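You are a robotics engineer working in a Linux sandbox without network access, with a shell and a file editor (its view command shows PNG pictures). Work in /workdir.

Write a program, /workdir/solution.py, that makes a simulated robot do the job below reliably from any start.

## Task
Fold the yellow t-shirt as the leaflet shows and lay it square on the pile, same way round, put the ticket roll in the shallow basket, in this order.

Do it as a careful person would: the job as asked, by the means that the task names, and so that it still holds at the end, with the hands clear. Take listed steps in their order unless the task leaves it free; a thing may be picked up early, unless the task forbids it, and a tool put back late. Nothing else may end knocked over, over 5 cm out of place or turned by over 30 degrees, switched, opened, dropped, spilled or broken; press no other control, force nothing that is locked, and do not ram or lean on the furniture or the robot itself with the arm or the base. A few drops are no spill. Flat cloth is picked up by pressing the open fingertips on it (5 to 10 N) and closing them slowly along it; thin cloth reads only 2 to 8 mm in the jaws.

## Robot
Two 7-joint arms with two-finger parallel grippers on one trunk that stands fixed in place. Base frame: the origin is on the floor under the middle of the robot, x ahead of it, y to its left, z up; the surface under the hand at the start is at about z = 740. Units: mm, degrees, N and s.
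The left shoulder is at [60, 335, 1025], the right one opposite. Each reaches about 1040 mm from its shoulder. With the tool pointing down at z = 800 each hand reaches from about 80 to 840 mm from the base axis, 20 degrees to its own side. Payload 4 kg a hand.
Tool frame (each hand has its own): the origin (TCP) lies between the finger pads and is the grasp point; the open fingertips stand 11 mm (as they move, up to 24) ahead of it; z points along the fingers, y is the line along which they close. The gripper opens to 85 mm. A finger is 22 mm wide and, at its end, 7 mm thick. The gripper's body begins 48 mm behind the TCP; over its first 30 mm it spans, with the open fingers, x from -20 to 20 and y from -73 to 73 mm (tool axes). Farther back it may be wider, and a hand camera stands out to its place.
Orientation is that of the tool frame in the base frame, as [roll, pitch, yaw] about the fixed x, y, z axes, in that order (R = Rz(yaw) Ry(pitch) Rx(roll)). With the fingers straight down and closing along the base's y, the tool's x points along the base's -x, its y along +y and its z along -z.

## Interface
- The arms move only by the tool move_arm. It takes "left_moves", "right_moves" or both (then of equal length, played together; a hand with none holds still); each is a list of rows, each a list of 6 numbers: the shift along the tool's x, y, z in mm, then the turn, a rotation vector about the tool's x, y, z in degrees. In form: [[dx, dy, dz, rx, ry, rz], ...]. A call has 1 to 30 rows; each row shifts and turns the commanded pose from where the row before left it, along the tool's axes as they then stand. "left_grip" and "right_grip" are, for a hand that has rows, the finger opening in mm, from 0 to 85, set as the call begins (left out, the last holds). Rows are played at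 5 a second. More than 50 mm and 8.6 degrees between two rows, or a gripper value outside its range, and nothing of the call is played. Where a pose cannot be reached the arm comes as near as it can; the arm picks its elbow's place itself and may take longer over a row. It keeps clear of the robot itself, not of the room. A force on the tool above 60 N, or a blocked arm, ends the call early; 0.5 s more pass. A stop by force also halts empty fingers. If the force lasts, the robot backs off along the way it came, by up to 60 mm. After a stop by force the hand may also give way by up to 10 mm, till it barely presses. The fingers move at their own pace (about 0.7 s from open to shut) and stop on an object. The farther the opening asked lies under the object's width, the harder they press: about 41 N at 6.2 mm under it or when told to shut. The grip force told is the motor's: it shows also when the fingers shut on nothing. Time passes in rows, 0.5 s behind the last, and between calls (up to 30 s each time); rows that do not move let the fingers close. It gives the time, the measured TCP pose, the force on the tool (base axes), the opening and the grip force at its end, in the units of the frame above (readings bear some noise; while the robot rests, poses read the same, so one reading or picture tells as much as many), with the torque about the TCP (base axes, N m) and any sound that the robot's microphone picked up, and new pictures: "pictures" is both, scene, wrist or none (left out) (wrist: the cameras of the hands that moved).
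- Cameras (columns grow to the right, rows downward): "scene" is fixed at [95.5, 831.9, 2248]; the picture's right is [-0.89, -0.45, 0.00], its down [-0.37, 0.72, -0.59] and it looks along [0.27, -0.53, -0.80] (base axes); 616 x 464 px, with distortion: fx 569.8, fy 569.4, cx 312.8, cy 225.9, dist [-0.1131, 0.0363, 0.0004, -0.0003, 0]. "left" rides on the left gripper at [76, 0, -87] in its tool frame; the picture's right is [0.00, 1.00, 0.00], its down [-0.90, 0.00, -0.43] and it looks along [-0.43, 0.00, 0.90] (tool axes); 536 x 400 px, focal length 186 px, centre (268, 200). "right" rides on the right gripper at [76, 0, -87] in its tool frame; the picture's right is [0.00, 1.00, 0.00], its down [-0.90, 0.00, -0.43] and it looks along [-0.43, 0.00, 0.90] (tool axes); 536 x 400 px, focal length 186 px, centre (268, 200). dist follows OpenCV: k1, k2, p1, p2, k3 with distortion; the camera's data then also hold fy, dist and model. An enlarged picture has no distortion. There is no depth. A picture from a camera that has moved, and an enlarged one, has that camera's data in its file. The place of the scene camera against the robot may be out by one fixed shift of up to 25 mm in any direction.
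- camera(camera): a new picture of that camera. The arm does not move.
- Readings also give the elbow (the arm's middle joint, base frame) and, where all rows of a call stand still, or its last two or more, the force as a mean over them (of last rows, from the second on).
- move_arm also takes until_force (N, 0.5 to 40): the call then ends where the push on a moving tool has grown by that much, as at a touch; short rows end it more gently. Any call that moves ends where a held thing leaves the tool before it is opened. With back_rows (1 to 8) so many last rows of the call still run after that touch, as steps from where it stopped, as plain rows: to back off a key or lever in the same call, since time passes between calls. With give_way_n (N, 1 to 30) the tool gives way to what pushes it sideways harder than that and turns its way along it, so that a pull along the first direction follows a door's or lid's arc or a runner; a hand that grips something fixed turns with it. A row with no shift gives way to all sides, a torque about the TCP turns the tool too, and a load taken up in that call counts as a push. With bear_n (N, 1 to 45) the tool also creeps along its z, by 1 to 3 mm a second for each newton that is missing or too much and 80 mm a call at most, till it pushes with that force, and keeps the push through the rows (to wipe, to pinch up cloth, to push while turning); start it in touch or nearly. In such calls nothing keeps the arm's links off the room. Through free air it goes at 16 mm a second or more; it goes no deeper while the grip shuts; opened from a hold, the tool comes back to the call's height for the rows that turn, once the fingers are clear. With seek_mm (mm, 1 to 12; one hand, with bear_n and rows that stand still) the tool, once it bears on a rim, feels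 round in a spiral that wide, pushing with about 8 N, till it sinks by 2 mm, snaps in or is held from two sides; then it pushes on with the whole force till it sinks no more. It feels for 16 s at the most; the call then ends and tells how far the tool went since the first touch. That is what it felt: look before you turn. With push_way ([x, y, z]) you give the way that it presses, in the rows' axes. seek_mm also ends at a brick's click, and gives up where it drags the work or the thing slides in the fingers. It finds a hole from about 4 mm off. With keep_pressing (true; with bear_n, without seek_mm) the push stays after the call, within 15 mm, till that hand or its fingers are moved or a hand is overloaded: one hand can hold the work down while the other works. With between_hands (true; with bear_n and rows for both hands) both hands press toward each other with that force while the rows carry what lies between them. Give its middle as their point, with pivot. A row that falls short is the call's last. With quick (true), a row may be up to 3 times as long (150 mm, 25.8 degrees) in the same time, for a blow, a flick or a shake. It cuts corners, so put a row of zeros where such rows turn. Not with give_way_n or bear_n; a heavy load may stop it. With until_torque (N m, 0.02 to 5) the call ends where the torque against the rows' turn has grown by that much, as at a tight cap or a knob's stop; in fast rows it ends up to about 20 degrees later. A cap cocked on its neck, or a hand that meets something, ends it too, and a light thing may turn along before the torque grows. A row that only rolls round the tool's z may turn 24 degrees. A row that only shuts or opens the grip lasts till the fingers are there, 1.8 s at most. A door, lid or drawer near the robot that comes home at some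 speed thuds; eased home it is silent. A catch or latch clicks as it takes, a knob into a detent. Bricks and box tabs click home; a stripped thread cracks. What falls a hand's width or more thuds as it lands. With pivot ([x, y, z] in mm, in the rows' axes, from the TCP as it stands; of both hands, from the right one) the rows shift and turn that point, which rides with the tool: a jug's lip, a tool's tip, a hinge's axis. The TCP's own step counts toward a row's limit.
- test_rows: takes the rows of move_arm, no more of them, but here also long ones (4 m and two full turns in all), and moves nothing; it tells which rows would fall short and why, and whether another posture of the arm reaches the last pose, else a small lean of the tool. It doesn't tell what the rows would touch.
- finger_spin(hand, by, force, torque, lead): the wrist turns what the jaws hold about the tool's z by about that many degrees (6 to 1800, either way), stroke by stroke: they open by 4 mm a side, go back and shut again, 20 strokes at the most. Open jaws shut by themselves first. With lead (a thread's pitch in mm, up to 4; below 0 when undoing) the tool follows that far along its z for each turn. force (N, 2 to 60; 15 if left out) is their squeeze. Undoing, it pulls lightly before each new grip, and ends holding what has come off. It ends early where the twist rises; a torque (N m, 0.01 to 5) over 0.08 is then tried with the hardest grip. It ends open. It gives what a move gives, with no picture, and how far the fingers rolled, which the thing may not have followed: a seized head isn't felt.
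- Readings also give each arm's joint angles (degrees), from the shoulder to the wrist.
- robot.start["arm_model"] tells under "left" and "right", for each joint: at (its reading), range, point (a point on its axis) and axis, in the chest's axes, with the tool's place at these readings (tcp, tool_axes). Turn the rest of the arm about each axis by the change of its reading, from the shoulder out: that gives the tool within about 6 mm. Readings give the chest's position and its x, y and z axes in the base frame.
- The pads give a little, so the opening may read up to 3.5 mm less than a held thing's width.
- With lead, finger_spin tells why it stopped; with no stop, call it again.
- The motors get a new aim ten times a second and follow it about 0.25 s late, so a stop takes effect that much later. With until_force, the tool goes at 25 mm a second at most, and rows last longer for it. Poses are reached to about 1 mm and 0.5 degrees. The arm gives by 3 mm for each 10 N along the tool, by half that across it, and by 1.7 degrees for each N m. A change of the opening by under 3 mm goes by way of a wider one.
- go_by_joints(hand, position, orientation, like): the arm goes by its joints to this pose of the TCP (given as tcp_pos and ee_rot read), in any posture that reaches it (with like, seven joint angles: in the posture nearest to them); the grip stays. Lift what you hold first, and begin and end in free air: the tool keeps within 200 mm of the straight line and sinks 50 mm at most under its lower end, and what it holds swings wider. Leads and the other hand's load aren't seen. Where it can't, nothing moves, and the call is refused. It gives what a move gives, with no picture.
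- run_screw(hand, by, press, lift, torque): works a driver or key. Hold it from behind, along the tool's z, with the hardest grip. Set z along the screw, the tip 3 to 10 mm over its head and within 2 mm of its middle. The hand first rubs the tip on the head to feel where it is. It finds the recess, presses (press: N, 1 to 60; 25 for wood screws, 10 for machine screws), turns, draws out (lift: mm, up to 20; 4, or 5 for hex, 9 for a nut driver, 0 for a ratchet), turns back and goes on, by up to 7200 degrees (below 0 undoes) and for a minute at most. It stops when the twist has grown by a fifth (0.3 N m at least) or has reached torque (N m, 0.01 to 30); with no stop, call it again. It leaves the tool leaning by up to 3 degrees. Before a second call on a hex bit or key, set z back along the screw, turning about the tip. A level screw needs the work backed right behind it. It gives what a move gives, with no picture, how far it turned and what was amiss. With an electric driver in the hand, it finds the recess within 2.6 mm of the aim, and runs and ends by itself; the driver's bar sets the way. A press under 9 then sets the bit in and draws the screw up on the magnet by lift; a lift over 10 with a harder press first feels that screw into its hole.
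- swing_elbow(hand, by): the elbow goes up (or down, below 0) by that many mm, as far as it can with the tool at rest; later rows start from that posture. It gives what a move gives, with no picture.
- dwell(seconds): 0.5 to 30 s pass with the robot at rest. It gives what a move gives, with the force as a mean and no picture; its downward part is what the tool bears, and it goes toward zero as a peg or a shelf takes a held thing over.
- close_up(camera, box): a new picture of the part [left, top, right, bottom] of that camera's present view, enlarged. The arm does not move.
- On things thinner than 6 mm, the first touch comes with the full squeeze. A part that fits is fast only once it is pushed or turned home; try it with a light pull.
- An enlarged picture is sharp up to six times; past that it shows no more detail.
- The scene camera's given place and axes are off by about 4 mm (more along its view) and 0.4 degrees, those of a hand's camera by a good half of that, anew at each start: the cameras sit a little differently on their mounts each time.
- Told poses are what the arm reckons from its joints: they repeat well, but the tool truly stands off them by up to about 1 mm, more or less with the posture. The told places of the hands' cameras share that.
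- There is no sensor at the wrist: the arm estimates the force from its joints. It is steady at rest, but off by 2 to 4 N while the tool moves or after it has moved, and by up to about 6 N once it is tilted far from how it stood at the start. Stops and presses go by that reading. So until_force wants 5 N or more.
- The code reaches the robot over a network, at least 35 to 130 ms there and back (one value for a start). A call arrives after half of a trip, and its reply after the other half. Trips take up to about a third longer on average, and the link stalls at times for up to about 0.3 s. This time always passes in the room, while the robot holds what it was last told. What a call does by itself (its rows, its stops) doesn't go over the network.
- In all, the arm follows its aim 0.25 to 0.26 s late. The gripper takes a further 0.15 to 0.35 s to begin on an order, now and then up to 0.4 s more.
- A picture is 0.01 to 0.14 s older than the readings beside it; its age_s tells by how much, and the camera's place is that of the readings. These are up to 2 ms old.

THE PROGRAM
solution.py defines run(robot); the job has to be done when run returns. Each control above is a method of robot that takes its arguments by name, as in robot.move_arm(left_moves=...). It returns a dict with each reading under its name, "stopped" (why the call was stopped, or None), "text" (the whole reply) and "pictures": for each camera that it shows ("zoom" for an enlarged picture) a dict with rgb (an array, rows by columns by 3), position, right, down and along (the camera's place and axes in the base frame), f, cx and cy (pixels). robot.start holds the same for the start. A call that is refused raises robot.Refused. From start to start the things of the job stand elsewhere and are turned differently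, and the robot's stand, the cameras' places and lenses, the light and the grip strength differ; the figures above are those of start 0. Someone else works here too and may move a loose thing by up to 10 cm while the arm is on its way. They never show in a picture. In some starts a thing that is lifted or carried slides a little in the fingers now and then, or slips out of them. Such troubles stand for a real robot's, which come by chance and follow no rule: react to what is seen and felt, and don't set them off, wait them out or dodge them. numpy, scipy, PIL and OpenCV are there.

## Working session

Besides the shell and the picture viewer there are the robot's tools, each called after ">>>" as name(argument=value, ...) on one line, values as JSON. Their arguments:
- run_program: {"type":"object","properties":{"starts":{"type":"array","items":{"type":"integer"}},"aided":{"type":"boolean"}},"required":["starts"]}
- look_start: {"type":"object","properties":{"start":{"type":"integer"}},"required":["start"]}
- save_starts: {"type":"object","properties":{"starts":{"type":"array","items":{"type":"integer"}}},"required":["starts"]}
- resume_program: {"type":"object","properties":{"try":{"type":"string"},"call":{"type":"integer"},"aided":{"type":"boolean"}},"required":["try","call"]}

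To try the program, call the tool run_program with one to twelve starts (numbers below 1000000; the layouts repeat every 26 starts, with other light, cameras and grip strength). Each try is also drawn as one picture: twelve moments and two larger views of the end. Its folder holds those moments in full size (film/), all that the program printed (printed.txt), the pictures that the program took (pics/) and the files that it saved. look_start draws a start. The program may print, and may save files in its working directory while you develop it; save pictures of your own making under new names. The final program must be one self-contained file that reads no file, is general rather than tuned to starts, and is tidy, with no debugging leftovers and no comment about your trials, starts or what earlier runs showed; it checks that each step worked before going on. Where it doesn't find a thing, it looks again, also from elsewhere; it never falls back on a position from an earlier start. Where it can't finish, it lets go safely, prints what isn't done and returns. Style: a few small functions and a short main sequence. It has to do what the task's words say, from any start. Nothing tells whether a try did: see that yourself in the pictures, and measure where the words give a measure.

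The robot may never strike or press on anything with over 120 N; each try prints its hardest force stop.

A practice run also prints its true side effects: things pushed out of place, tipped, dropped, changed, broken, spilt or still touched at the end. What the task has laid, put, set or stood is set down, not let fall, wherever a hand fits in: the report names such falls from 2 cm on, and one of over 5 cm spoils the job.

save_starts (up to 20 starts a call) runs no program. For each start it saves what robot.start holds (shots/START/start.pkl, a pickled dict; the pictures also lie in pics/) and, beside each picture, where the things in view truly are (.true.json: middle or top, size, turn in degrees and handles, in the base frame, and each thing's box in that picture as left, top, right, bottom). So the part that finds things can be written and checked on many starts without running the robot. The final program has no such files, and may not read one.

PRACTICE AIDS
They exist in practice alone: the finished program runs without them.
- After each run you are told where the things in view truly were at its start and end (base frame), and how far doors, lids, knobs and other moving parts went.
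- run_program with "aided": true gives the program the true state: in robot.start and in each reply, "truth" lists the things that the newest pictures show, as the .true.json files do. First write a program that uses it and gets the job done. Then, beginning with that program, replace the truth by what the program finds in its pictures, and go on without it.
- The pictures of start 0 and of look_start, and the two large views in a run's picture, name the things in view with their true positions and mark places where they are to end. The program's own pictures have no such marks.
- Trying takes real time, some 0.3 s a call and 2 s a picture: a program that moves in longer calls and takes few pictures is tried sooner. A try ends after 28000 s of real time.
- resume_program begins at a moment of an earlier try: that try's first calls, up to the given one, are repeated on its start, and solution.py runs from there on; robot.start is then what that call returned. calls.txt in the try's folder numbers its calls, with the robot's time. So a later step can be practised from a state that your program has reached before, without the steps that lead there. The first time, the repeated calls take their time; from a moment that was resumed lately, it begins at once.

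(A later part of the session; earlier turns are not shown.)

```bash
cd /workdir && cat src/30_plan.py src/40_shirt.py
```

```text
# ---------------------------------------------------------------- plans of the table

CELL = 2.0
ORIGIN = np.array([150.0, -1000.0])
GRID = ORIGIN + CELL * np.stack(np.meshgrid(np.arange(450), np.arange(1000)), -1)
FINGERS_IN_VIEW = 0.13


def project(picture, points, lowest):
    """Pixel columns and rows of points; -1 for those behind the camera or too low in the picture."""
    axes = np.transpose([picture["right"], picture["down"], picture["along"]])
    x, y, depth = np.moveaxis((points - picture["position"]) @ axes, -1, 0)
    seen = (depth > 1) & (y < lowest * depth)
    scale = picture["f"] / np.maximum(depth, 1)
    return np.where(seen, [x * scale + picture["cx"] - 0.5, y * scale + picture["cy"] - 0.5], -1).astype(np.float32)


def plan(picture, height, lowest=FINGERS_IN_VIEW):
    """The picture redrawn on the level plane at this height over the table, sorted by colour."""
    points = np.dstack([GRID, np.full(GRID.shape[:2], TABLE + height)])
    smooth = cv2.GaussianBlur(np.ascontiguousarray(picture["rgb"]), (0, 0), 0.7)
    columns, rows = project(picture, points, lowest)
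    seen = (columns >= 0) & (columns <= smooth.shape[1] - 1) & (rows >= 0) & (rows <= smooth.shape[0] - 1)
    rgb = cv2.remap(smooth, columns, rows, cv2.INTER_LINEAR) * seen[..., None]
    grey = rgb.min(2) > 0.6 * rgb.max(2)
    white = np.percentile(rgb[grey][::7], 75, axis=0) if grey.sum() > 500 else np.full(3, 180)
    red, green, blue = np.moveaxis(rgb * (180 / white).astype(np.float32), -1, 0)
    return SimpleNamespace(
        rgb=rgb, seen=seen, grey=grey,
        yellow=(blue < 0.66 * green - 2) & (green > 0.6 * red) & (red > 0.9 * green),
        blue=(blue > 1.45 * red + 4) & (blue > 1.2 * green),
        pink=(red > 1.27 * green + 5) & (blue > 0.97 * green) & (green > 0.2 * red))


def cells(points):
    return np.round((np.asarray(points) - ORIGIN) / CELL).astype(np.int32)


def sample(image, points):
    index = np.clip(cells(points), 0, np.array(image.shape[1::-1]) - 1)
    return image[index[..., 1], index[..., 0]]


def draw(polygon):
    return cv2.fillPoly(np.zeros(GRID.shape[:2], np.uint8), [cells(polygon)], 1) > 0


def distance_to(mask):
    return CELL * np.minimum(cv2.distanceTransform((~mask).astype(np.uint8), cv2.DIST_L2, 5), 1e4)


def outside_of(mask):
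    """The distance to a mask's rim, negative within it."""
    return distance_to(mask) - distance_to(~mask)


def grow(mask, by):
    return distance_to(mask) <= by if by >= 0 else distance_to(~mask) > -by


def area(mask):
    return np.count_nonzero(mask) * CELL ** 2


def blobs(mask, least):
    """The patches of a mask with their holes filled, largest first."""
    contours, _ = cv2.findContours(mask.astype(np.uint8), cv2.RETR_EXTERNAL, cv2.CHAIN_APPROX_SIMPLE)
    large = [c for c in contours if cv2.contourArea(c) * CELL ** 2 >= least]
    return [draw(ORIGIN + CELL * c[:, 0]) for c in sorted(large, key=cv2.contourArea, reverse=True)]


def box_round(mask):
    """The smallest rectangle round a mask: its frame, along the longer side, and its size."""
    centre, size, angle = cv2.minAreaRect(GRID[mask].astype(np.float32))
    return SimpleNamespace(frame=np.array([*centre, wrap(angle + 90 * (size[0] < size[1]), 180)]),
                           size=np.array([max(size), min(size)]) + CELL / 2)


def corners_of(box, margin=0):
    return to_table(box.frame, (box.size / 2 + margin) * [[1, 1], [1, -1], [-1, -1], [-1, 1]])


# ---------------------------------------------------------------- the things on the table

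BASKET_SIZE, BASKET_HEIGHT, BASKET_FLOOR = np.array([236, 206]), 60, 4
PILE_SIZE, PILE_HEIGHT = np.array([220, 182]), 42
ROLL_WIDTH, ROLL_HEIGHT = 52, 30
LEAFLET_WIDTH, LEAFLET_HEIGHT, LEAFLET_SLOPE = 430, 275, 1.38
ICON_HEIGHT, ICON_PITCH, ICON_TO_FOOT = 68, 133, 44


def find_basket(picture):
    view = plan(picture, BASKET_HEIGHT)
    for blob in blobs(grow(grow(view.blue | view.yellow, 4), -4), 30000):
        if area(blob & view.blue) > 12000:
            box = box_round(grow(grow(blob & view.blue, -2), 2))
            if np.all(abs(box.size - BASKET_SIZE - 15) < 35) and area(blob) > 0.8 * box.size.prod():
                return SimpleNamespace(frame=box.frame, size=BASKET_SIZE + 4)
    return None


def find_pile(picture):
    """The pile, with its frame pointing from the collar to the fold, as the lollipop's stick does."""
    view = plan(picture, PILE_HEIGHT - 6)
    for blob in blobs(grow(grow(view.yellow, 4), -4), 28000):
        box = box_round(blob)
        if np.all(abs(box.size - PILE_SIZE - 6) < 22) and area(blob & view.pink) > 200:
            printed = grow(blob, -8) & ~view.yellow
            stick = GRID[printed] - GRID[blob & view.pink].mean(0)
            stick = stick[np.linalg.norm(stick, axis=1) > 42].sum(0)
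            box.frame[2] += 180 * (stick @ heading(box.frame[2]) <= 0)
            return box
    return None


def find_roll(picture):
    view = plan(picture, ROLL_HEIGHT - 4)
    for blob in blobs(view.pink, 1100):
        box = box_round(blob)
        if 36 < box.size[1] < 64 and box.size[0] < 90 and area(blob & view.pink) > 0.5 * box.size.prod():
            around = grow(blob, 16) & ~grow(blob, 6)
            if view.seen[around].all() and np.mean((view.grey | view.blue)[around]) > 0.5:
                return box
    return None


def find_leaflet(picture):
    """The frame of the leaflet's foot, pointing into the leaflet, from its lower row of drawings."""
    marks = [GRID[blob].mean(0) for blob in blobs(plan(picture, ICON_HEIGHT).yellow, 1200) if area(blob) < 9000]
    for right, middle, left in combinations(sorted(marks, key=lambda mark: mark[1]), 3):
        if abs(np.linalg.norm(left - right) - 2 * ICON_PITCH) < 20 and np.linalg.norm(left + right - 2 * middle) < 30:
            angle = angle_of(left - right) - 90
            return np.array([*((left + middle + right) / 3 - ICON_TO_FOOT * heading(angle)), angle])
    return None


def find_edge(picture, y):
    """The x of the table's front edge: where the darker floor gives way to the table top."""
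    view = plan(picture, 0)
    rows = abs(GRID[:, 0, 1] - y) < 100
    light = np.log(np.median(view.rgb[rows, :, 0], axis=0) + 1.0)
    seen = view.seen[rows].all(0)
    step = (light[4:] - light[:-4]) * (seen[4:] & seen[:-4] & (GRID[0, 4:, 0] < 520))
    edges = np.flatnonzero(step > 0.18)
    return GRID[0, edges[-1], 0] + 2 * CELL if len(edges) else None


def find_lobes(cloth):
    """The ends that stick out of a heap, largest first: the middle of each and the way it points."""
    core = grow(grow(cloth, -45), 45)
    centre = GRID[cloth].mean(0)
    middles = [GRID[lobe].mean(0) for lobe in blobs(cloth & ~grow(core, 5), 150)]
    return [(middle, angle_of(middle - centre)) for middle in middles] + [(centre, 0.0)]


# ---------------------------------------------------------------- the shirt's shape
# Points of the shirt are (along, across), from the middle of the collar toward the hem.

LENGTH, HALF_BODY = 430, 156
HALF_OUTLINE = np.array([(18, 0), (14, 32), (0, 55), (39, 135), (96, 230), (184, 192), (178, 157), (LENGTH, HALF_BODY)])
MIDDLE = np.array([210.0, 0.0])


def dotted(corners):
    return np.vstack([np.linspace(a, b, int(np.linalg.norm(np.subtract(b, a)) // 12) + 1, endpoint=False)
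                      for a, b in zip(corners, corners[1:])])


OUTLINE = dotted(np.vstack([HALF_OUTLINE, HALF_OUTLINE[::-1] * [1, -1]]))
BODY = OUTLINE[(OUTLINE[:, 0] < 45) | (OUTLINE[:, 0] > 200)]


def misfit(seen, frame, points):
    """How far points of the outline lie from the rim of the cloth, as far as that can be seen."""
    points = to_table(frame, points)
    return np.sqrt(np.where(sample(seen.known, points), np.minimum(sample(seen.outside, points) ** 2, 400), 50).mean())


def fit(seen, frame, points):
    """Shift and turn a frame until these points of the outline lie on the rim. Gives the misfit and the frame."""
    best, pivot = misfit(seen, frame, points), points.mean(0)
    for size in (12, 6, 3, 1.5, 0.7):
        for _ in range(12):
            trials = frame + np.vstack([np.eye(3), -np.eye(3)]) * size * [1, 1, 0.4]
            trials[:, :2] += to_table(frame, pivot) - [to_table(trial, pivot) for trial in trials]
            misfits = [misfit(seen, trial, points) for trial in trials]
            if min(misfits) >= best:
                break
            best, frame = min(misfits), trials[np.argmin(misfits)]
    return best, frame


def rim_of(cloth):
    """Points 4 mm apart round the cloth, anticlockwise."""
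    contour = cv2.findContours(cloth.astype(np.uint8), cv2.RETR_EXTERNAL, cv2.CHAIN_APPROX_NONE)[0][0]
    corners = ORIGIN + CELL * cv2.approxPolyDP(contour, 0.9, True)[::-1, 0]
    run = np.r_[0, np.cumsum(np.linalg.norm(np.roll(corners, -1, 0) - corners, axis=1))]
    return np.transpose([np.interp(np.arange(0, run[-1], 4), run[:-1], axis, period=run[-1]) for axis in corners.T])


def square_in(cloth, facing):
    """The rectangle that folded cloth fills, pointing about this way, and how far the rim strays out of it and into it."""
    rim = rim_of(cloth)
    chords = (np.roll(rim, 10, 0) - rim) @ [1, 1j]
    frame = np.r_[0, 0, facing + wrap(np.angle(np.sum(chords ** 4), deg=True) / 4 - facing, 90)]
    low, high = np.percentile(to_frame(frame, GRID[cloth]), [5, 95], axis=0)
    frame[:2], size = to_table(frame, (low + high) / 2), (high - low) / 0.9
    strays = (abs(to_frame(frame, rim)) - size / 2).max(1)
    return SimpleNamespace(frame=frame, size=size, cloth=cloth, bulge=strays.max(), dent=-strays.min())


def straightness(points):
    """The direction of a run of points and how far they stray from a straight line."""
    direction = angle_of(points[-4:].mean(0) - points[:4].mean(0))
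    return direction, to_frame(np.r_[0, 0, direction], points)[:, 1].std()


def stitching(picture, rim):
    """How clearly a thin dark line runs just inside each point of the rim, from 0 to 1."""
    inward = heading(angle_of((np.roll(rim, -3, 0) - np.roll(rim, 3, 0)).T) + 90).T
    points = np.insert(rim + np.arange(4, 25)[:, None, None] * inward, 2, TABLE + 4, axis=2)
    light = cv2.remap(picture["rgb"][..., :2].sum(2, dtype=np.float32), *project(picture, points, FINGERS_IN_VIEW), cv2.INTER_LINEAR)
    light = uniform_filter1d(np.log(light + 1), 11, mode="wrap")
    return np.clip((np.minimum(light[:-10], light[10:]) - light[5:-5]).max(0) / 0.07, 0, 1)


def find_hem(cloth, pictures):
    """The part of the rim most like the hem, a straight stitched edge between square corners, and how much is amiss."""
    rim = rim_of(cloth)
    stitched = np.max([stitching(picture, rim) for picture in pictures], 0)
    turn = wrap(angle_of((np.roll(rim, -8, 0) - rim).T) - angle_of((rim - np.roll(rim, 8, 0)).T))
    hems = [SimpleNamespace(amiss=np.inf)]
    for first, last in permutations(np.flatnonzero((turn > 45) & (turn == maximum_filter1d(turn, 9, mode="wrap"))), 2):
        count, path = (last - first) % len(rim), np.roll(rim, -first, 0)
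        if 60 < count < 90 and len(rim) > count + 80:
            (down, along, up), strays = np.transpose([straightness(run) for run in (path[-26:-3], path[3:count - 2], path[count + 3:count + 26])])
            skews = wrap(along - down - 90), wrap(up - along - 90)
            amiss = (strays.sum() + max(abs(np.linalg.norm(path[count] - path[0]) - 300) - 12, 0) / 3
                     + (abs(sum(skews)) + max(np.abs(skews))) / 6 + 12 * (1 - np.percentile(np.roll(stitched, -first)[:count], 35)))
            facing = wrap(along - 90 + (skews[1] - skews[0]) / 4)
            frame = np.r_[(path[0] + path[count]) / 2 - LENGTH * heading(facing), facing]
            hems.append(SimpleNamespace(amiss=amiss, frame=frame, corners={1: path[count], -1: path[0]}))
    return min(hems, key=lambda hem: hem.amiss)


def lies_open(seen, frame):
    """Whether the cloth fills the shirt's outline in this frame, with something of each sleeve out at the side."""
    outline = draw(to_table(frame, OUTLINE))
    bare, spare = outline & seen.known & (seen.outside > 8), seen.cloth & seen.known & ~grow(outline, 10)
    sleeves = to_table(frame, [(95, 180), (95, -180)])
    log("## open", area(bare), area(spare), sample(seen.outside, sleeves))  # DEV
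    return area(bare) < 8000 and area(spare) < 4000 and not sample(bare, sleeves).any()
```

```bash
cd /workdir && cat src/50_site.py src/60_spread.py
```

```text
# ---------------------------------------------------------------- looking round

VIEW_HEIGHT = 350


def hover(hand, place, height=VIEW_HEIGHT, ahead=0):
    """The pose from which a hand's camera looks down on a place."""
    return choose({hand: options(hand, [place[0] - 65, place[1], height], [0], (ahead, 0))})


def search(arms, hand, find, name, near):
    """Look for a thing from over a place, then from elsewhere until it shows."""
    for x, y, ahead in [(0, 0, 6), (60, 0, 25), (0, 220, 10), (0, -220, 10), (60, 220, 30), (60, -220, 30), (0, 400 * SIDE[hand], 10)]:
        arms.stand(hover(hand, np.add(near, [x, y]), ahead=ahead))
        if (found := find(arms.picture(hand))) is not None:
            return found
    raise Trouble(f"the {name} was not found")


def locate(arms, hand, find, name, box):
    """Measure a thing from straight above, following it if it is no longer where it was."""
    for _ in range(4):
        place = box.frame[:2]
        arms.stand(hover(hand, place, 290))
        picture = arms.picture(hand, place + [[-170, -170], [-170, 170], [170, 170], [170, -170]])
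        found = find(picture)
        box = found or search(arms, hand, find, name, place)
        box.picture = picture
        if found and np.linalg.norm(box.frame[:2] - place) < 40:
            break
    return box


class Site:
    """The table as seen: what stands on it, and the free place where the shirt is spread out."""

    def __init__(self, arms):
        near = {hand: np.array([470, 335 * SIDE[hand]]) for hand in HANDS}
        arms.stand({**hover("left", near["left"], ahead=6), **hover("right", near["right"], ahead=6)})
        self.basket = search(arms, "left", find_basket, "basket", near["left"])
        self.pile = locate(arms, "right", find_pile, "pile", search(arms, "right", find_pile, "pile", near["right"]))
        middle = (self.basket.frame[:2] + self.pile.frame[:2]) / 2
        hand = "left" if middle[1] > 0 else "right"
        self.edge = search(arms, hand, lambda picture: find_edge(picture, middle[1]), "table's edge", middle - [50, 0])
        self.leaflet = search(arms, hand, find_leaflet, "leaflet", middle + [90, 0])
        self.roll = find_roll(arms.picture(hand))
        self.update()

    def update(self):
        taken = to_frame(self.leaflet, GRID)[..., 0] > 0
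        taken |= (self.relief() > 0) | (GRID[..., 1] > self.basket.frame[1]) | (GRID[..., 1] < self.pile.frame[1])
        self.room = outside_of(taken)
        self.spread = min(self.placings(range(-90, 100, 6), range(-24, 25, 4)), key=self.crowding)
        self.centre = to_table(self.spread, MIDDLE)

    def relief(self, without=()):
        """A plan of the heights that the hands must stay above."""
        depth, across = np.moveaxis(to_frame(self.leaflet, GRID), -1, 0)
        heights = np.where((depth > 0) & (abs(across) < LEAFLET_WIDTH / 2), np.minimum(LEAFLET_SLOPE * depth, LEAFLET_HEIGHT), -50)
        for thing, height in (self.roll, ROLL_HEIGHT), (self.pile, PILE_HEIGHT), (self.basket, BASKET_HEIGHT):
            if thing and not any(thing is other for other in without):
                heights[draw(corners_of(thing, 3))] = height + 8
        return heights

    def placings(self, depths, angles):
        return [np.array([self.edge + depth, y, angle]) for depth in depths for angle in angles
                for y in np.arange(self.pile.frame[1] + 220, self.basket.frame[1] - 220, 10)]

    def crowding(self, frame):
        """How badly the shirt would lie in this frame: against things, over the edge or far to one side."""
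        outline = to_table(frame, OUTLINE)
        hem = to_table(frame, [(LENGTH, HALF_BODY), (LENGTH, -HALF_BODY)])
        return (np.sum(np.maximum(22 - sample(self.room, outline), 0) ** 2)
                + 8 * np.sum(np.maximum(35 - sample(self.room, hem), 0) ** 2)
                + 0.4 * np.sum(np.maximum(self.edge + 15 - outline[:, 0], 0) ** 2)
                + 6 * frame[2] ** 2 + 2 * abs(frame[1]) + max(abs(frame[1]) - 180, 0) ** 2 + frame[0])

    def look(self, arms):
        """The shirt on the table as the cameras of the free hands see it."""
        hands = [hand for hand in HANDS if not holds(arms, hand)]
        ahead = (self.centre[0] - 470) / 9
        arms.stand({hand: hover(hand, (530, self.centre[1] + 170 * SIDE[hand]), 385, ahead)[hand] for hand in hands})
        region = [(x, self.centre[1] + y) for x in (self.edge - 40, self.centre[0] + 280) for y in (-310, 310)]
        return self.read([arms.picture(hand, region) for hand in hands])

    def read(self, pictures):
        views = [plan(picture, 4) for picture in pictures]
        pile = draw(corners_of(self.pile, 16))
        known = (views[0].seen | views[-1].seen) & ~pile & (to_frame(self.leaflet, GRID)[..., 0] < 12)
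        cloth = known & np.all([view.yellow | view.pink | ~view.seen for view in views], 0)
        if self.roll:
            cloth &= ~(draw(corners_of(self.roll, 15)) & (views[0].pink | views[-1].pink))
        patches = blobs(grow(grow(grow(cloth, -3), 9), -6), 8000)
        free = (self.room > 28) & (GRID[..., 0] > self.edge + 8)
        cloth = max(patches, key=lambda patch: area(patch & free), default=~free)
        if area(cloth & free) < 3000:
            raise NotOnTable("the shirt does not lie free on the table")
        DEV.seen = dict(views=views, pictures=pictures)  # DEV
        return SimpleNamespace(cloth=cloth, free=GRID[cloth & free], hem=find_hem(cloth, pictures), outside=outside_of(cloth),
                               known=known & (GRID[..., 0] > self.edge), face_up=max(area(cloth & view.pink) for view in views) > 1000)


# ---------------------------------------------------------------- handling cloth

PINCH_WIDTH, PINCH_HEIGHT, PINCH_FORCE, THINNEST = 36, -2.0, 9.0, 1.0
LAYER, GIVE_PER_NEWTON, HANGING_X = 2.0, 0.3, 490
UPRIGHT, APART = dict.fromkeys(HANDS, (0, 0)), {hand: (0, -8 * SIDE[hand]) for hand in HANDS}


def press(arms, poses, width, lowest):
    """Set the open fingertips down at the poses and adjust their height until they press lightly."""
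    if not arms.move(raised(poses, 110), shifted(poses, z=66), shifted(poses, z=22), opening=width):
        raise Mishap("the hands were stopped on their way to the cloth")
    free = {hand: arms.push(hand) for hand in poses}
    arms.move(shifted(poses, z=6), poses)
    for _ in range(5):
        rise = {hand: max(GIVE_PER_NEWTON * (arms.push(hand) - free[hand] - PINCH_FORCE), lowest - arms.pose[hand][2]) for hand in poses}
        if all(-1.2 < change < 2 for change in rise.values()):
            break
        arms.move({hand: arms.pose[hand] + UP * rise[hand] for hand in poses})


def pinch(arms, spots, width=PINCH_WIDTH, layers=2, floor=0, leans=UPRIGHT, swivel=30, either_way=True):
    """Pinch lying cloth at {hand: (point, direction in which the fingers close)}; the camera faces to the right of that."""
    height = floor + PINCH_HEIGHT + LAYER * (layers - 2)
    halves = np.arange(-3, 4) if either_way else np.zeros(1)
    choices = {hand: (pose[None], np.zeros(1), arm_shape(hand, pose[None])[1]) for hand, pose in arms.pose.items()}
    for hand, (point, closing) in spots.items():
        choices[hand] = options(hand, [*point, height], closing - 90 + 180 * halves, leans[hand], swivel, level=True, relief=arms.relief)
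    poses = {hand: pose + UP * 9 * np.sin(np.radians(np.hypot(*pose[4:]))) for hand, pose in choose(choices).items() if hand in spots}
    press(arms, poses, width, floor + PINCH_HEIGHT - 2)
    arms.grip(spots, 0)
    if not all(holds(arms, hand) for hand in spots):
        raise Mishap("the fingers did not get hold of the cloth")


def holds(arms, hand):
    return arms.opening[hand] == 0 and arms.width(hand) > THINNEST


def release(arms, hands, away=(0, 0), width=PINCH_WIDTH):
    """Open the fingers and draw them back the way they point, then up."""
    arms.grip(hands, width)
    poses = shifted({hand: arms.pose[hand] - np.r_[rotation(arms.pose[hand]).apply([0, 0, 30]), 0, 0, 0] for hand in hands}, *away)
    arms.move(poses, shifted(poses, z=30), raised(poses, 70))


def carrying(arms, stop, turn=0, leans=APART):
    """Poses for a stop {hand: (x, y, z)}, moved as a whole if a hand does not reach it."""
    for _ in range(25):
        try:
            return choose({hand: options(hand, tip, np.clip([arms.pose[hand][3] + turn], -150, 150), leans[hand], 30)
                           for hand, tip in stop.items()})
        except OutOfReach as error:
            out = (stop[error.hand] - SHOULDER[error.hand]) * [1, 1, 0]
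            stop = {hand: tip + 12 * unit(out) * np.sign(500 - np.linalg.norm(out)) for hand, tip in stop.items()}
    raise Mishap("the cloth cannot be carried there")


def carry(arms, *poses, step=45):
    if not (arms.move(*poses, step=step) and all(holds(arms, hand) for hand in poses[0])):
        raise Mishap("the cloth slipped or the hands were stopped")


def line_of(arms):
    """The line between the hands: its middle, its length and the direction square to it, away from the robot."""
    left, right = arms.pose["left"][:2], arms.pose["right"][:2]
    return (left + right) / 2, np.linalg.norm(left - right), wrap(angle_of(left - right) - 90)


def abreast(middle, height, span, facing):
    return {hand: np.r_[middle + SIDE[hand] * span / 2 * heading(facing + 90), height] for hand in HANDS}


def sweep(arms, frame, path, **how):
    """Carry cloth along a frame with the hands abreast, through a path of (along, height, span)."""
    turn = frame[2] - line_of(arms)[2]
    carry(arms, *[carrying(arms, abreast(to_table(frame, (along, 0)), height, span, frame[2]), turn, **how)
                  for along, height, span in path])


def stand_aside(arms, site, hand):
    arms.stand(hover(hand, (500, site.centre[1] + 480 * SIDE[hand])))


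def hoist(arms, site, hand, turn=0, leans=APART):
    """Lift the shirt by one hand and let it hang over the left side of the free place."""
    start = arms.pose[hand]
    tips = [np.r_[start[:2], max(height, start[2])] for height in (250, 520)]
    carry(arms, *[carrying(arms, {hand: tip}) for tip in tips],
          *[carrying(arms, {hand: np.r_[HANGING_X, site.centre[1] + 130, height]}, turn, leans) for height in (510, 470)])


def lower(arms, site):
    """Set down whatever cloth the hands still hold, in the free place."""
    for hand in HANDS:
        if holds(arms, hand) and (arms.pose[hand][2] > 70 or arms.pose[hand][0] < site.edge + 60):
            release(arms, [OTHER[hand]])
            stand_aside(arms, site, OTHER[hand])
            with suppress(Mishap):
                hoist(arms, site, hand)
                carry(arms, carrying(arms, {hand: np.r_[site.centre + [50, -100], 20]}))
    if low := [hand for hand in HANDS if arms.pose[hand][2] <= 70]:
        release(arms, low)


# ---------------------------------------------------------------- spreading the shirt out

HEM_AMISS = 20


def hand_over(arms, site):
    """Pass the hanging shirt to the right hand, which shuts just under the left one and trails it to the right."""
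    hoist(arms, site, "left", wrap(90 - arms.pose["left"][3], 180), {"left": (20, -25)})
    taking = choose({"right": options("right", arms.pose["left"][:3] + [4, 12, -32], [-90], (0, 60))})
    arms.move(shifted(taking, y=-120), taking, opening=85)
    arms.grip(["right"], 0)
    if not holds(arms, "right"):
        snap(arms, "over"); raise StopIteration  # DEV
        raise Mishap("the right hand did not get hold of the shirt")
    release(arms, ["left"])
    carry(arms, carrying(arms, {"right": np.r_[site.centre + [50, -290], 250]}))


def take_from_basket(arms, site):
    """Lift the shirt by an end that sticks out of the heap, unless the basket is empty."""
    stand_aside(arms, site, "right")
    for attempt in range(6):
        site.basket = locate(arms, "left", find_basket, "basket", site.basket)
        site.update()
        heaps = blobs(plan(site.basket.picture, 20).yellow & draw(corners_of(site.basket)), 5000)
        arms.relief = site.relief(without=[site.basket] if heaps else [])
        if not heaps:
            return
        lobes = find_lobes(heaps[0])
        point, outward = lobes[attempt // 2 % len(lobes)]
        point = to_table(site.basket.frame, np.clip(to_frame(site.basket.frame, point), 38 - BASKET_SIZE / 2, BASKET_SIZE / 2 - 38))
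        try:
            pinch(arms, {"left": (point, outward + 90)}, width=45, layers=4, floor=BASKET_FLOOR)
            arms.move(shifted({"left": arms.pose["left"]}, z=BASKET_HEIGHT + 20))
            arms.relief = site.relief()
            return hand_over(arms, site)
        except Mishap as mishap:
            log("!! MISHAP", mishap)  # DEV
            lower(arms, site)
    raise Trouble("the shirt could not be lifted out of the basket")


def take_off_pile(arms, site):
    """Bring the shirt back to the middle of the table from the top of the pile."""
    stand_aside(arms, site, "left")
    arms.relief = site.relief(without=[site.pile])
    try:
        pinch(arms, {"right": (to_table(site.pile.frame, (40, 0)), site.pile.frame[2])}, width=60, layers=4, floor=PILE_HEIGHT)
        arms.move(shifted({"right": arms.pose["right"]}, z=120))
    finally:
        arms.relief = site.relief()
    lower(arms, site)


def end_of(points, way, inset=16):
    """Where to pinch the end of the cloth that sticks out farthest this way, and how to close."""
    end = points[np.argmax(points @ heading(way))]
    inward = unit(points[np.linalg.norm(points - end, axis=1) < 30].mean(0) - end)
    return end + inset * inward, angle_of(inward) + 90


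def hold_up(arms, frame, along, height, widest):
    """Lift what the hands hold to this place in a frame and draw them apart until it is taut. Gives their span."""
    middle, span, facing = line_of(arms)
    span = min(span - 6, widest - 10)
    carry(arms, carrying(arms, abreast(0.8 * middle + 0.2 * to_table(frame, (along, 0)), 130, span, facing)))
    sweep(arms, frame, [(along, height, span)])
    arms.move(carrying(arms, abreast(line_of(arms)[0], height, widest, frame[2])), step=5, until_force=5)
    log("## span", line_of(arms)[1])  # DEV
    return line_of(arms)[1]


def draw_over_edge(arms, site, widest, ending):
    """Let the taut cloth hang in front of the table and draw it up over the edge, which smooths it.

    The hands end through stops of (along, height, greatest span) in the frame where the shirt is spread.
    """
    edge = (site.edge - site.spread[0]) / heading(site.spread[2])[0]
    span = 0.96 * hold_up(arms, site.spread, edge + 160, 430, widest)
    path = [(edge - 50, 415, span), (edge - 55, 235, span)] + [(along, height, min(most, span)) for along, height, most in ending]
    sweep(arms, site.spread, path)


def bare_the_hem(arms, site):
    """Take the shirt by its two far ends, then each hand in turn by the end that hung lowest, until the hem shows."""
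    seen = site.look(arms)
    longest = max(range(0, 180, 5), key=lambda way: np.ptp(seen.free @ heading(way)))
    ways = {"left": longest, "right": longest + 180}
    for changing in HANDS * 4:
        note("bare", seen, hem=seen.hem)  # DEV
        holding = [hand for hand in HANDS if holds(arms, hand)]
        if seen.hem.amiss < HEM_AMISS:
            if holding:
                release(arms, holding)
            return seen
        pinch(arms, {hand: end_of(seen.free, ways[hand]) for hand in HANDS if hand not in holding})
        draw_over_edge(arms, site, 510, [(230, 150, 510), (LENGTH - 30, 150, 350), (LENGTH - 50, 14, 310)])
        release(arms, [changing])
        seen, ways = site.look(arms), dict.fromkeys(HANDS, site.spread[2] + 180)
    raise Mishap("the hem did not show")


def lay_by_hem(arms, site, hem, face_up):
    """Lay the shirt face down, hem away; if the arms would cross for that, give it a quarter turn toward it."""
    points = [corner - 16 * heading(hem.frame[2]) - 16 * side * heading(hem.frame[2] + 90)
              for side, corner in hem.corners.items()][::-1 if face_up else 1]
    facing = wrap(angle_of(points[0] - points[1]) - 90)
    if abs(facing) > 112:
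        frame = np.r_[site.edge + 190, site.centre[1], -85 * np.sign(facing)]
        closing = wrap(facing + 180) + 90 + 90 * np.sign(facing)
        pinch(arms, {hand: (point, closing) for hand, point in zip(HANDS, points[::-1])}, either_way=False)
        span = hold_up(arms, frame, -150, 440, 288) - 10
        sweep(arms, frame, [(-110, 350, span), (130, 60, span), (150, 8, span)])
    else:
        frame = site.spread
        pinch(arms, {hand: (point, facing) for hand, point in zip(HANDS, points)}, leans=APART)
        draw_over_edge(arms, site, 290, [(215, 105, 290), (LENGTH - 42, 22, 290), (LENGTH - 28, 6, 290)])
    release(arms, HANDS, away=8 * heading(frame[2]))


def spread_out(arms, site):
    """Regrasp and lay the shirt until it lies flat and face down, collar toward the robot. Gives what is seen and its frame."""
    seen = bare_the_hem(arms, site)
    hem, face_up = seen.hem, seen.face_up or abs(seen.hem.frame[2]) > 112
    for _ in range(4):
        lay_by_hem(arms, site, hem, face_up)
        seen = site.look(arms)
        hem, face_up = seen.hem, seen.face_up
        amiss, frame = min((fit(seen, site.spread + [0, -7 * turn, turn], BODY) for turn in (0, -6, 6)), key=lambda found: found[0])
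        note("spread", seen, hem=seen.hem, fit=(amiss, frame))  # DEV
        if not face_up and amiss < 11 and lies_open(seen, frame):
            return seen, frame
        if hem.amiss > HEM_AMISS + 2:
            break
    raise Mishap("the shirt does not lie flat")
```

```bash
cd /workdir && cat src/70_fold.py src/80_roll.py src/90_main.py src/99_dev.py build.sh
```

```text
# ---------------------------------------------------------------- folding

FOLDED = np.array([220, 186])
BITE = 32


def swing(arms, crease, flights, parts):
    """Carry a flap over its crease, a frame that points into the flap, slackly enough not to drag the rest.

    A flight is the point that a hand holds, the length of cloth that the bends take up, and its last height and lean.
    """
    stops = []
    for part in parts:
        stop, leans = {}, {}
        for hand, (point, loss, height, lean) in flights.items():
            radius, along = to_frame(crease, point)
            travel = 2 * radius - loss
            stop[hand] = np.r_[to_table(crease, (radius - part * travel, along)),
                               travel * min(0.8 * part, 0.36, 0.9 * (1 - part)) + part * height + 3]
            leans[hand] = arms.pose[hand][4:] + min(1.3 * part, 1) * (lean - arms.pose[hand][4:])
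        stops.append(carrying(arms, stop, leans=leans))
    carry(arms, *stops, step=32)


def fold_side(arms, site, seen, frame, side, distance):
    """Fold a side over onto the back by its seams, with the sleeve folded back on it; the hand of that side takes the hem."""
    near, far = HANDS[::-side]
    cloth = GRID[seen.cloth & seen.known & (site.room > 8) & (GRID[..., 0] > site.edge + 8)]
    along, across = (to_frame(frame, cloth) * [1, side]).T
    hem = end_of(cloth[along > 300], frame[2] + 45 * side, inset=18)[0]
    best = np.argmin(along + 3 * abs(across - 180) + 20 * np.maximum(sample(seen.outside, cloth) + 12, 0))
    log("## fold_side", frame, side, distance, to_frame(frame, [cloth[best], hem]).ravel())  # DEV
    crease = np.r_[to_table(frame, (0, side * distance)), frame[2] + side * 90]
    pinch(arms, {near: (cloth[best], frame[2] + 72 * side), far: (hem, crease[2])}, BITE, swivel=75)
    flights = {near: (cloth[best], 30, 14, (8, 40 * side)), far: (hem, 14, 12, (0, 40 * side))}
    swing(arms, crease, flights, (0.2, 0.45, 0.6, 0.8, 1))
    release(arms, HANDS, width=BITE)


def inspect(arms, site, facing, shortest, longest):
    """The rectangle of the folded cloth, pointing about this way, if it is square, of the right width and of such a length."""
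    seen = site.look(arms)
    box = square_in(seen.cloth, facing)
    note("box", seen, box=box, bulge=round(box.bulge), dent=round(box.dent))  # DEV
    if not (shortest < box.size[0] < longest and abs(box.size[1] - FOLDED[1]) < 22 and box.bulge < 24 and box.dent < 32):
        raise Mishap("a fold did not come out square")
    return box


def fold_sides(arms, site, seen, frame):
    """Fold both sides in, the second parallel to the first, and give the rectangle of the strip that is left."""
    half = FOLDED[1] / 2
    fold_side(arms, site, seen, frame, 1, half)
    seen = site.look(arms)
    rim = to_frame(frame, rim_of(seen.cloth))
    crease, seam = (rim[(abs(rim[:, 0] - 300) < 90) & (rim[:, 1] * side > 0)] for side in (1, -1))
    slope, offset = np.polyfit(*crease.T, 1)
    surplus = np.median(crease[:, 1]) - np.median(seam[:, 1]) - HALF_BODY - half
    frame = np.r_[to_table(frame, (0, offset - half - surplus)), frame[2] + angle_of((1, slope))]
    note("side", seen, fit=(surplus, frame))  # DEV
    if abs(surplus) > 28 or abs(slope) > 0.2:
        raise Mishap("the first side did not fold over")
    fold_side(arms, site, seen, frame, -1, half - surplus / 2)
    return inspect(arms, site, frame[2], 300, LENGTH + 25)


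def far_points(box, inset):
    """Where the hands take the far edge of folded cloth: near its corners, this far in from it."""
    along, across = to_frame(box.frame, GRID[box.cloth]).T
    end = across[along > box.size[0] / 2 - 35]
    return {hand: to_table(box.frame, (along[abs(across - y) < 4].max() - inset, y))
            for hand, y in zip(HANDS, [end.max() - 22, end.min() + 22])}


def collar_beyond(arms, crease):
    """How far the collar lies from the crease, as seen past the fingers while they hold the hem over it."""
    along, across = np.moveaxis(to_frame(crease, GRID), -1, 0)
    window = (abs(across) < 80) & (abs(along + FOLDED[0]) < 60)
    cloth = np.any([plan(arms.picture(hand), 4, lowest=1).yellow for hand in HANDS], 0)
    cloth = grow(grow(cloth & window, -3), 3)
    return -np.sort(along[cloth])[20] if area(cloth) > 400 else FOLDED[0]


def fold_hem(arms, site, strip):
    """Fold the hem up to the collar, first drawing that onto the table if it hangs over. Gives the rectangle of the result."""
    facing, points = strip.frame[2], far_points(strip, 22)
    collar = to_table(strip.frame, (strip.size[0] / 2 - LENGTH, 0))
    pinch(arms, {hand: (point, facing) for hand, point in points.items()}, layers=3, leans=APART)
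    if pull := max(site.edge + 20 - collar[0], 0):
        carry(arms, carrying(arms, {hand: np.r_[point + 0.55 * pull * heading(facing), pull + 15] for hand, point in points.items()}))
    crease = np.r_[collar + (pull + FOLDED[0]) * heading(facing), facing]
    flights = {hand: (point + pull * heading(facing), 25, 28, (30, -10 * SIDE[hand])) for hand, point in points.items()}
    swing(arms, crease, flights, (0.3, 0.45, 0.6, 0.72))
    slid = (FOLDED[0] - collar_beyond(arms, crease)) * heading(facing)
    log("## slid", slid, "pull", pull)  # DEV
    swing(arms, crease + [*slid, 0], {hand: (point + slid, *rest) for hand, (point, *rest) in flights.items()}, (0.86, 1))
    release(arms, HANDS, away=-8 * heading(facing))
    return inspect(arms, site, facing, FOLDED[0] - 30, FOLDED[0] + 12)


def lay_on_pile(arms, site, folded):
    """Lift the shirt by its fold and lay it on the pile collar first, which turns it over."""
    site.pile = locate(arms, "right", find_pile, "pile", site.pile)
    arms.relief = site.relief()
    pile, facing, points = site.pile.frame, folded.frame[2], far_points(folded, 8)
    far = np.linalg.norm(pile[:2] - SHOULDER["left"][:2]) > 1030
    leans = {"left": (0, -45 if far else -27), "right": (0, 0)}
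    pinch(arms, {hand: (point, facing) for hand, point in points.items()}, layers=5, leans=leans, either_way=False)
    middle, span = np.mean(list(points.values()), 0), np.linalg.norm(points["left"] - points["right"])
    lift = [abreast(middle - back * heading(facing), height, span, facing) for back, height in [(50, 90), (110, 275)]]
    descent = [abreast(to_table(pile, (FOLDED[0] / 2 - back, 0)), PILE_HEIGHT + height, span, pile[2] - 180)
               for back, height in [(205, 235), (178, 158), (87, 55), (22, 14)]]
    turn, tipped = wrap(pile[2] - 180 - facing), {hand: np.add(lean, (15, 0)) for hand, lean in leans.items()}
    carry(arms, *[carrying(arms, stop, leans=leans) for stop in lift], *[carrying(arms, stop, turn, tipped) for stop in descent], step=32)
    release(arms, HANDS, away=10 * heading(pile[2]))


def lies_on_pile(arms, site):
    """Whether the shirt lies on the pile with its print up in the middle and nothing standing out."""
    pile = site.pile
    arms.stand({**hover("left", (500, site.centre[1] + 170)), **hover("right", pile.frame, 290)})
    picture = arms.picture("right", corners_of(pile, 55))
    view = plan(picture, PILE_HEIGHT + 20)
    cloth = max(blobs(view.yellow, 500), key=lambda patch: area(patch & draw(corners_of(pile))))
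    overhang = (abs(to_frame(pile.frame, GRID[cloth])) - PILE_SIZE / 2).max()
    printed = to_frame(pile.frame, GRID[cloth & view.pink])
    DEV.seen = dict(views=[view], pictures=[picture])  # DEV
    note("pile", SimpleNamespace(cloth=cloth), pile=pile, overhang=round(overhang), printed=(len(printed) * 4, None), at=printed.mean(0), ext=np.percentile(to_frame(pile.frame, GRID[cloth]), [0, 5, 95, 100], axis=0).T.ravel())  # DEV
    return overhang < 24 and area(cloth & view.pink) > 1200 and abs(printed.mean(0)).max() < 24


def fold_and_stack(arms, site):
    """Spread, fold and stack the shirt, beginning again whenever a step has not worked."""
    on_pile = False
    for _ in range(8):
        try:
            if on_pile:
                take_off_pile(arms, site)
            folded = fold_hem(arms, site, fold_sides(arms, site, *spread_out(arms, site)))
            lay_on_pile(arms, site, folded)
            if lies_on_pile(arms, site):
                pat(arms, site)  # DEV
                return
            on_pile = True
        except Mishap as mishap:
            log("!! MISHAP", mishap)  # DEV
            on_pile = isinstance(mishap, NotOnTable)
            lower(arms, site)
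    raise Trouble("the shirt did not come out neatly folded")

# ---------------------------------------------------------------- the ticket roll

ROLL_GRASP_HEIGHT = 10


def reaching(hand, point, lean):
    """A pose with the finger pads round a roll at this point, leaning by so much, if possible away from the shoulder."""
    for swivel in (0, 15, -15, 30, -30, 45, -45, 60, -60):
        yaw = angle_of(point - SHOULDER[hand][:2]) + swivel
        pose = {hand: np.r_[point + 12 * np.sin(np.radians(lean)) * heading(yaw), ROLL_GRASP_HEIGHT, yaw, lean * heading(yaw)]}
        if arm_shape(hand, np.array([pose[hand], raised(pose, 100)[hand]]))[0].max() < 6:
            return pose
    return None


def route(site):
    """The hand that takes the roll to the basket, and its poses at the roll, halfway and at the basket."""
    roll, basket = site.roll.frame[:2], site.basket.frame[:2]
    halfway = np.array([site.centre[0] + 40, 0.75 * roll[1] + 0.25 * basket[1]])
    for lean in range(24, 58, 3):
        for hand in HANDS[::-1]:
            if all(poses := [reaching(hand, point, lean) for point in (roll, halfway, basket)]):
                return hand, poses
    raise Trouble("no hand reaches both the ticket roll and the basket")


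def set_down(arms, place):
    """Lower the roll until it touches. False if it met something higher up than the table or the basket's floor."""
    arms.move(shifted(place, z=-3), step=5, until_force=6)
    return all(arms.pose[hand][2] < pose[2] + 14 for hand, pose in place.items())


def move_roll(arms, hand, grasp, halfway, place):
    """Carry the roll low over the table and set it down in the basket, or halfway if the basket's rim is in the way."""
    def held():
        return abs(arms.width(hand) - ROLL_WIDTH) < 6

    arms.move(raised(grasp, 110), shifted(grasp, z=30), opening=80)
    if arms.move(grasp, step=5, until_force=8):
        arms.grip([hand], ROLL_WIDTH - 8)
    if held() and arms.move(shifted(grasp, z=20), *[raised(pose, 85) for pose in (grasp, halfway, place)], shifted(place, z=70)):
        if not set_down(arms, place) and held():
            arms.move(raised(place, 85), raised(halfway, 85))
            set_down(arms, halfway)
    elif held():
        set_down(arms, shifted({hand: arms.pose[hand]}, z=ROLL_GRASP_HEIGHT - arms.pose[hand][2]))
    arms.grip([hand], 80)
    arms.move(shifted({hand: arms.pose[hand]}, z=35), raised({hand: arms.pose[hand]}, 100))


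def put_roll_away(arms, site):
    """Put the roll in the basket, looking afresh each time, until it is seen lying there."""
    for _ in range(6):
        site.roll = site.roll or search(arms, "right", find_roll, "ticket roll", site.pile.frame[:2] + [150, 0])
        hand = route(site)[0]
        other = OTHER[hand]
        arms.stand(hover(other, (430, 620 * SIDE[other])))
        site.basket = locate(arms, hand, find_basket, "basket", site.basket)
        if (inside := find_roll(site.basket.picture)) and np.all(abs(to_frame(site.basket.frame, inside.frame[:2])) < BASKET_SIZE / 2):
            return
        site.roll = locate(arms, hand, find_roll, "ticket roll", site.roll)
        log("## roll", site.roll.frame, site.roll.size)  # DEV
        arms.relief = site.relief(without=[site.roll, site.basket])
        if route(site)[0] == hand:
            move_roll(arms, hand, *route(site)[1])
    raise Trouble("the ticket roll could not be put in the basket")


# ---------------------------------------------------------------- the job

def run(robot):
    arms, site = Arms(robot), None
    undone = ["the shirt is not folded on the pile", "the ticket roll is not in the basket"]
    try:
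        site = Site(arms)
        take_from_basket(arms, site)
        fold_and_stack(arms, site)
        undone.pop(0)
        put_roll_away(arms, site)
    except (Trouble, robot.Refused) as trouble:
        log(traceback.format_exc())  # DEV
        print(f"Not done: {' and '.join(undone)} ({trouble}).")
        with suppress(Trouble, robot.Refused):
            if site:
                lower(arms, site)
            arms.stand({hand: hover(hand, (470, 335 * SIDE[hand]))[hand] for hand in HANDS})


# ================= development only
import os, pickle, time, sys, traceback
np.set_printoptions(precision=1, suppress=True, linewidth=200)
DEV = SimpleNamespace(n=0, t0=time.time(), site=None, k=0, maxlooks=99, lifted=0, limit=3300)
def log(*a): print(*a, file=open('log.txt', 'a'))
def show(name, seen, lines=(), pts=()):
    a, b = (seen.views + seen.views)[:2]; w = (a.seen * 1. + b.seen)[..., None]
    im = ((a.rgb * 1. + b.rgb) / np.maximum(w, 1)).astype('u1')[:, :, ::-1]
    im = cv2.resize(np.clip(im * (170 / max(np.percentile(im[a.seen], 75), 1)), 0, 255).astype('u1'), None, fx=2, fy=2)
    P = lambda p: np.round(np.asarray(p) - ORIGIN + .5).astype(np.int32)
    for c in cv2.findContours(seen.cloth.astype('u1'), 0, 1)[0]: cv2.polylines(im, [c * 2], True, (0, 0, 0), 1)
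    for l, c in lines: cv2.polylines(im, [P(l)], True, c, 1)
    for p in pts: cv2.circle(im, tuple(map(int, P(p))), 4, (255, 0, 255), -1)
    c = GRID[seen.cloth].mean(0); y = int(np.clip(c[1] + 1000, 330, 1670)); x = int(DEV.site.edge - 200)
    cv2.imwrite(name + '.png', im[y - 330:y + 330, x:x + 520].transpose(1, 0, 2)[::-1, ::-1])
def note(name, seen, **k):
    seen.__dict__.update(DEV.seen); DEV.k += 1; n = f'n{DEV.n:03d}_{name}'; lines = []
    if 'hem' in k: k['hem'] = (k['hem'].amiss, getattr(k['hem'], 'frame', None))
    log('##', n, 'area', area(seen.cloth), 'up' * bool(getattr(seen, 'face_up', 0)), {a: (round(b[0], 3), b[1]) if isinstance(b, tuple) else (b.frame, b.size) if hasattr(b, 'frame') else b for a, b in k.items()})
    for (a, b), c in zip(k.items(), [(0, 200, 0), (0, 0, 255), (255, 0, 0)]):
        if isinstance(b, tuple) and b[1] is not None: lines += [(to_table(b[1], OUTLINE), c)]
        elif hasattr(b, 'frame'): lines.append((corners_of(b), c))
    show(n, seen, lines)
    pickle.dump(dict(pictures=seen.pictures, k=k, site={a: getattr(DEV.site, a) for a in ('basket', 'pile', 'roll', 'edge', 'leaflet')}), open(n + '.pkl', 'wb'))
    if DEV.k >= DEV.maxlooks: raise StopIteration
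_update = Site.update
def update(self):
    DEV.site = self; _update(self)
    log('## site', self.basket.frame, self.pile.frame, self.pile.size, self.roll and self.roll.frame, self.edge, self.leaflet, 'spread', self.spread)
Site.update = update
def load_site(f):
    d = pickle.load(open(f, 'rb')); s = Site.__new__(Site); s.__dict__.update(d['site']); s.update(); return s, d
def resume(robot, f):
    r = robot.camera(camera='left'); p = dict(r['pictures']); r = robot.camera(camera='right'); p.update(r['pictures']); robot.start = {**robot.dwell(seconds=0.5), 'pictures': p}
    arms = Arms(robot); site, _ = load_site('/workdir/runs/' + f); arms.relief = site.relief(); return arms, site
def snap(arms, name):
    ims = [arms.picture(h)['rgb'][90:400, 100:436, ::-1] for h in HANDS]
    cv2.imwrite(f'n{DEV.n:03d}_{name}.png', np.hstack(ims))
def pat(arms, site):
    pile = site.pile.frame; arms.relief = site.relief(without=[site.pile])
    for along in (-30, 15, 65):
        pose = choose({'right': options('right', [*to_table(pile, (along, 0)), PILE_HEIGHT - 6], [pile[2] - 180], level=True)})
        arms.move(shifted(pose, z=80), shifted(pose, z=35)); arms.move(pose, step=5, until_force=8)
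        arms.move(shifted({'right': arms.pose['right']}, z=70))
    lies_on_pile(arms, site)
def ticket(n):
    for i in range(99):
        try: os.mkdir(f'/tmp/tk_{n}_{i}'); return i
        except FileExistsError: pass
class Rec:
    def __init__(s, r): s.r = r; s.start = r.start; s.Refused = r.Refused
    def __getattr__(s, name):
        def f(**k):
            if time.time() - DEV.t0 > DEV.limit: raise StopIteration
            n = getattr(s.r, name)(**k); DEV.n += 1
            who = '>'.join(x.name for x in traceback.extract_stack()[-5:-1] if x.name not in ('move', 'run', 'picture', '<module>'))
            if name == 'move_arm':
                log(f"{DEV.n} [{time.time()-DEV.t0:.0f}|{n['clock']}] {who}", *[f"{h[0]}{np.round(n[h+'_tcp_pos']).astype(int)}{np.round(DEV.arms_measure(n, h)[3:]).astype(int)} F{np.round(n[h+'_ft_force']).astype(int)} w{n[h+'_grip_width']}" for h in HANDS if h + '_moves' in k], n['stopped'] or '', f'GUARD {DEV.lifted:.0f}' * bool(DEV.lifted),
                    *['!! ' + l[:200] for l in n['text'].split('\n') if not l.startswith(('left_', 'right_', 'clock', 'chest')) and 'joints allow' not in l and l])
            DEV.lifted = 0
            print(DEV.n, *[np.round(n[h + k]).astype(int).tolist() for h in HANDS for k in ('_joint angles', '_elbow') if h + k in n], file=open('joints.txt', 'a'))
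            for t in n.get('truth', []):
                if t['name'] == 'yellow t-shirt' and t['own_corners'] != getattr(DEV, 'tc', 0): DEV.tc = t['own_corners']; log('   truth', np.array(t['own_corners'], int).tolist(), t['neck'], t['lies_open'], t['top_z'])
            return n
        return f
def _measure(n, h):
    a = Arms.__new__(Arms); a.reply = n; return a.measured(h)
DEV.arms_measure = _measure
_run = run
def run(robot):
    if robot.start['clock'] > 0 and 'experiment' not in globals(): return print(time.ctime())
    log('## began', time.ctime())
    try: (experiment if 'experiment' in globals() else _run)(Rec(robot))
    except StopIteration: pass
    except Exception: log(traceback.format_exc()); print(traceback.format_exc()[-400:])
#!/bin/bash
# ./build.sh [exp.py]  -> dev build ; ./build.sh final -> clean build
cd /workdir
if [ "$1" = final ]; then cat src/[1-8]*.py src/90_main.py | grep -v '# DEV$' > solution.py
else cat src/*.py $1 > solution.py; fi
python3 -m py_compile solution.py
```

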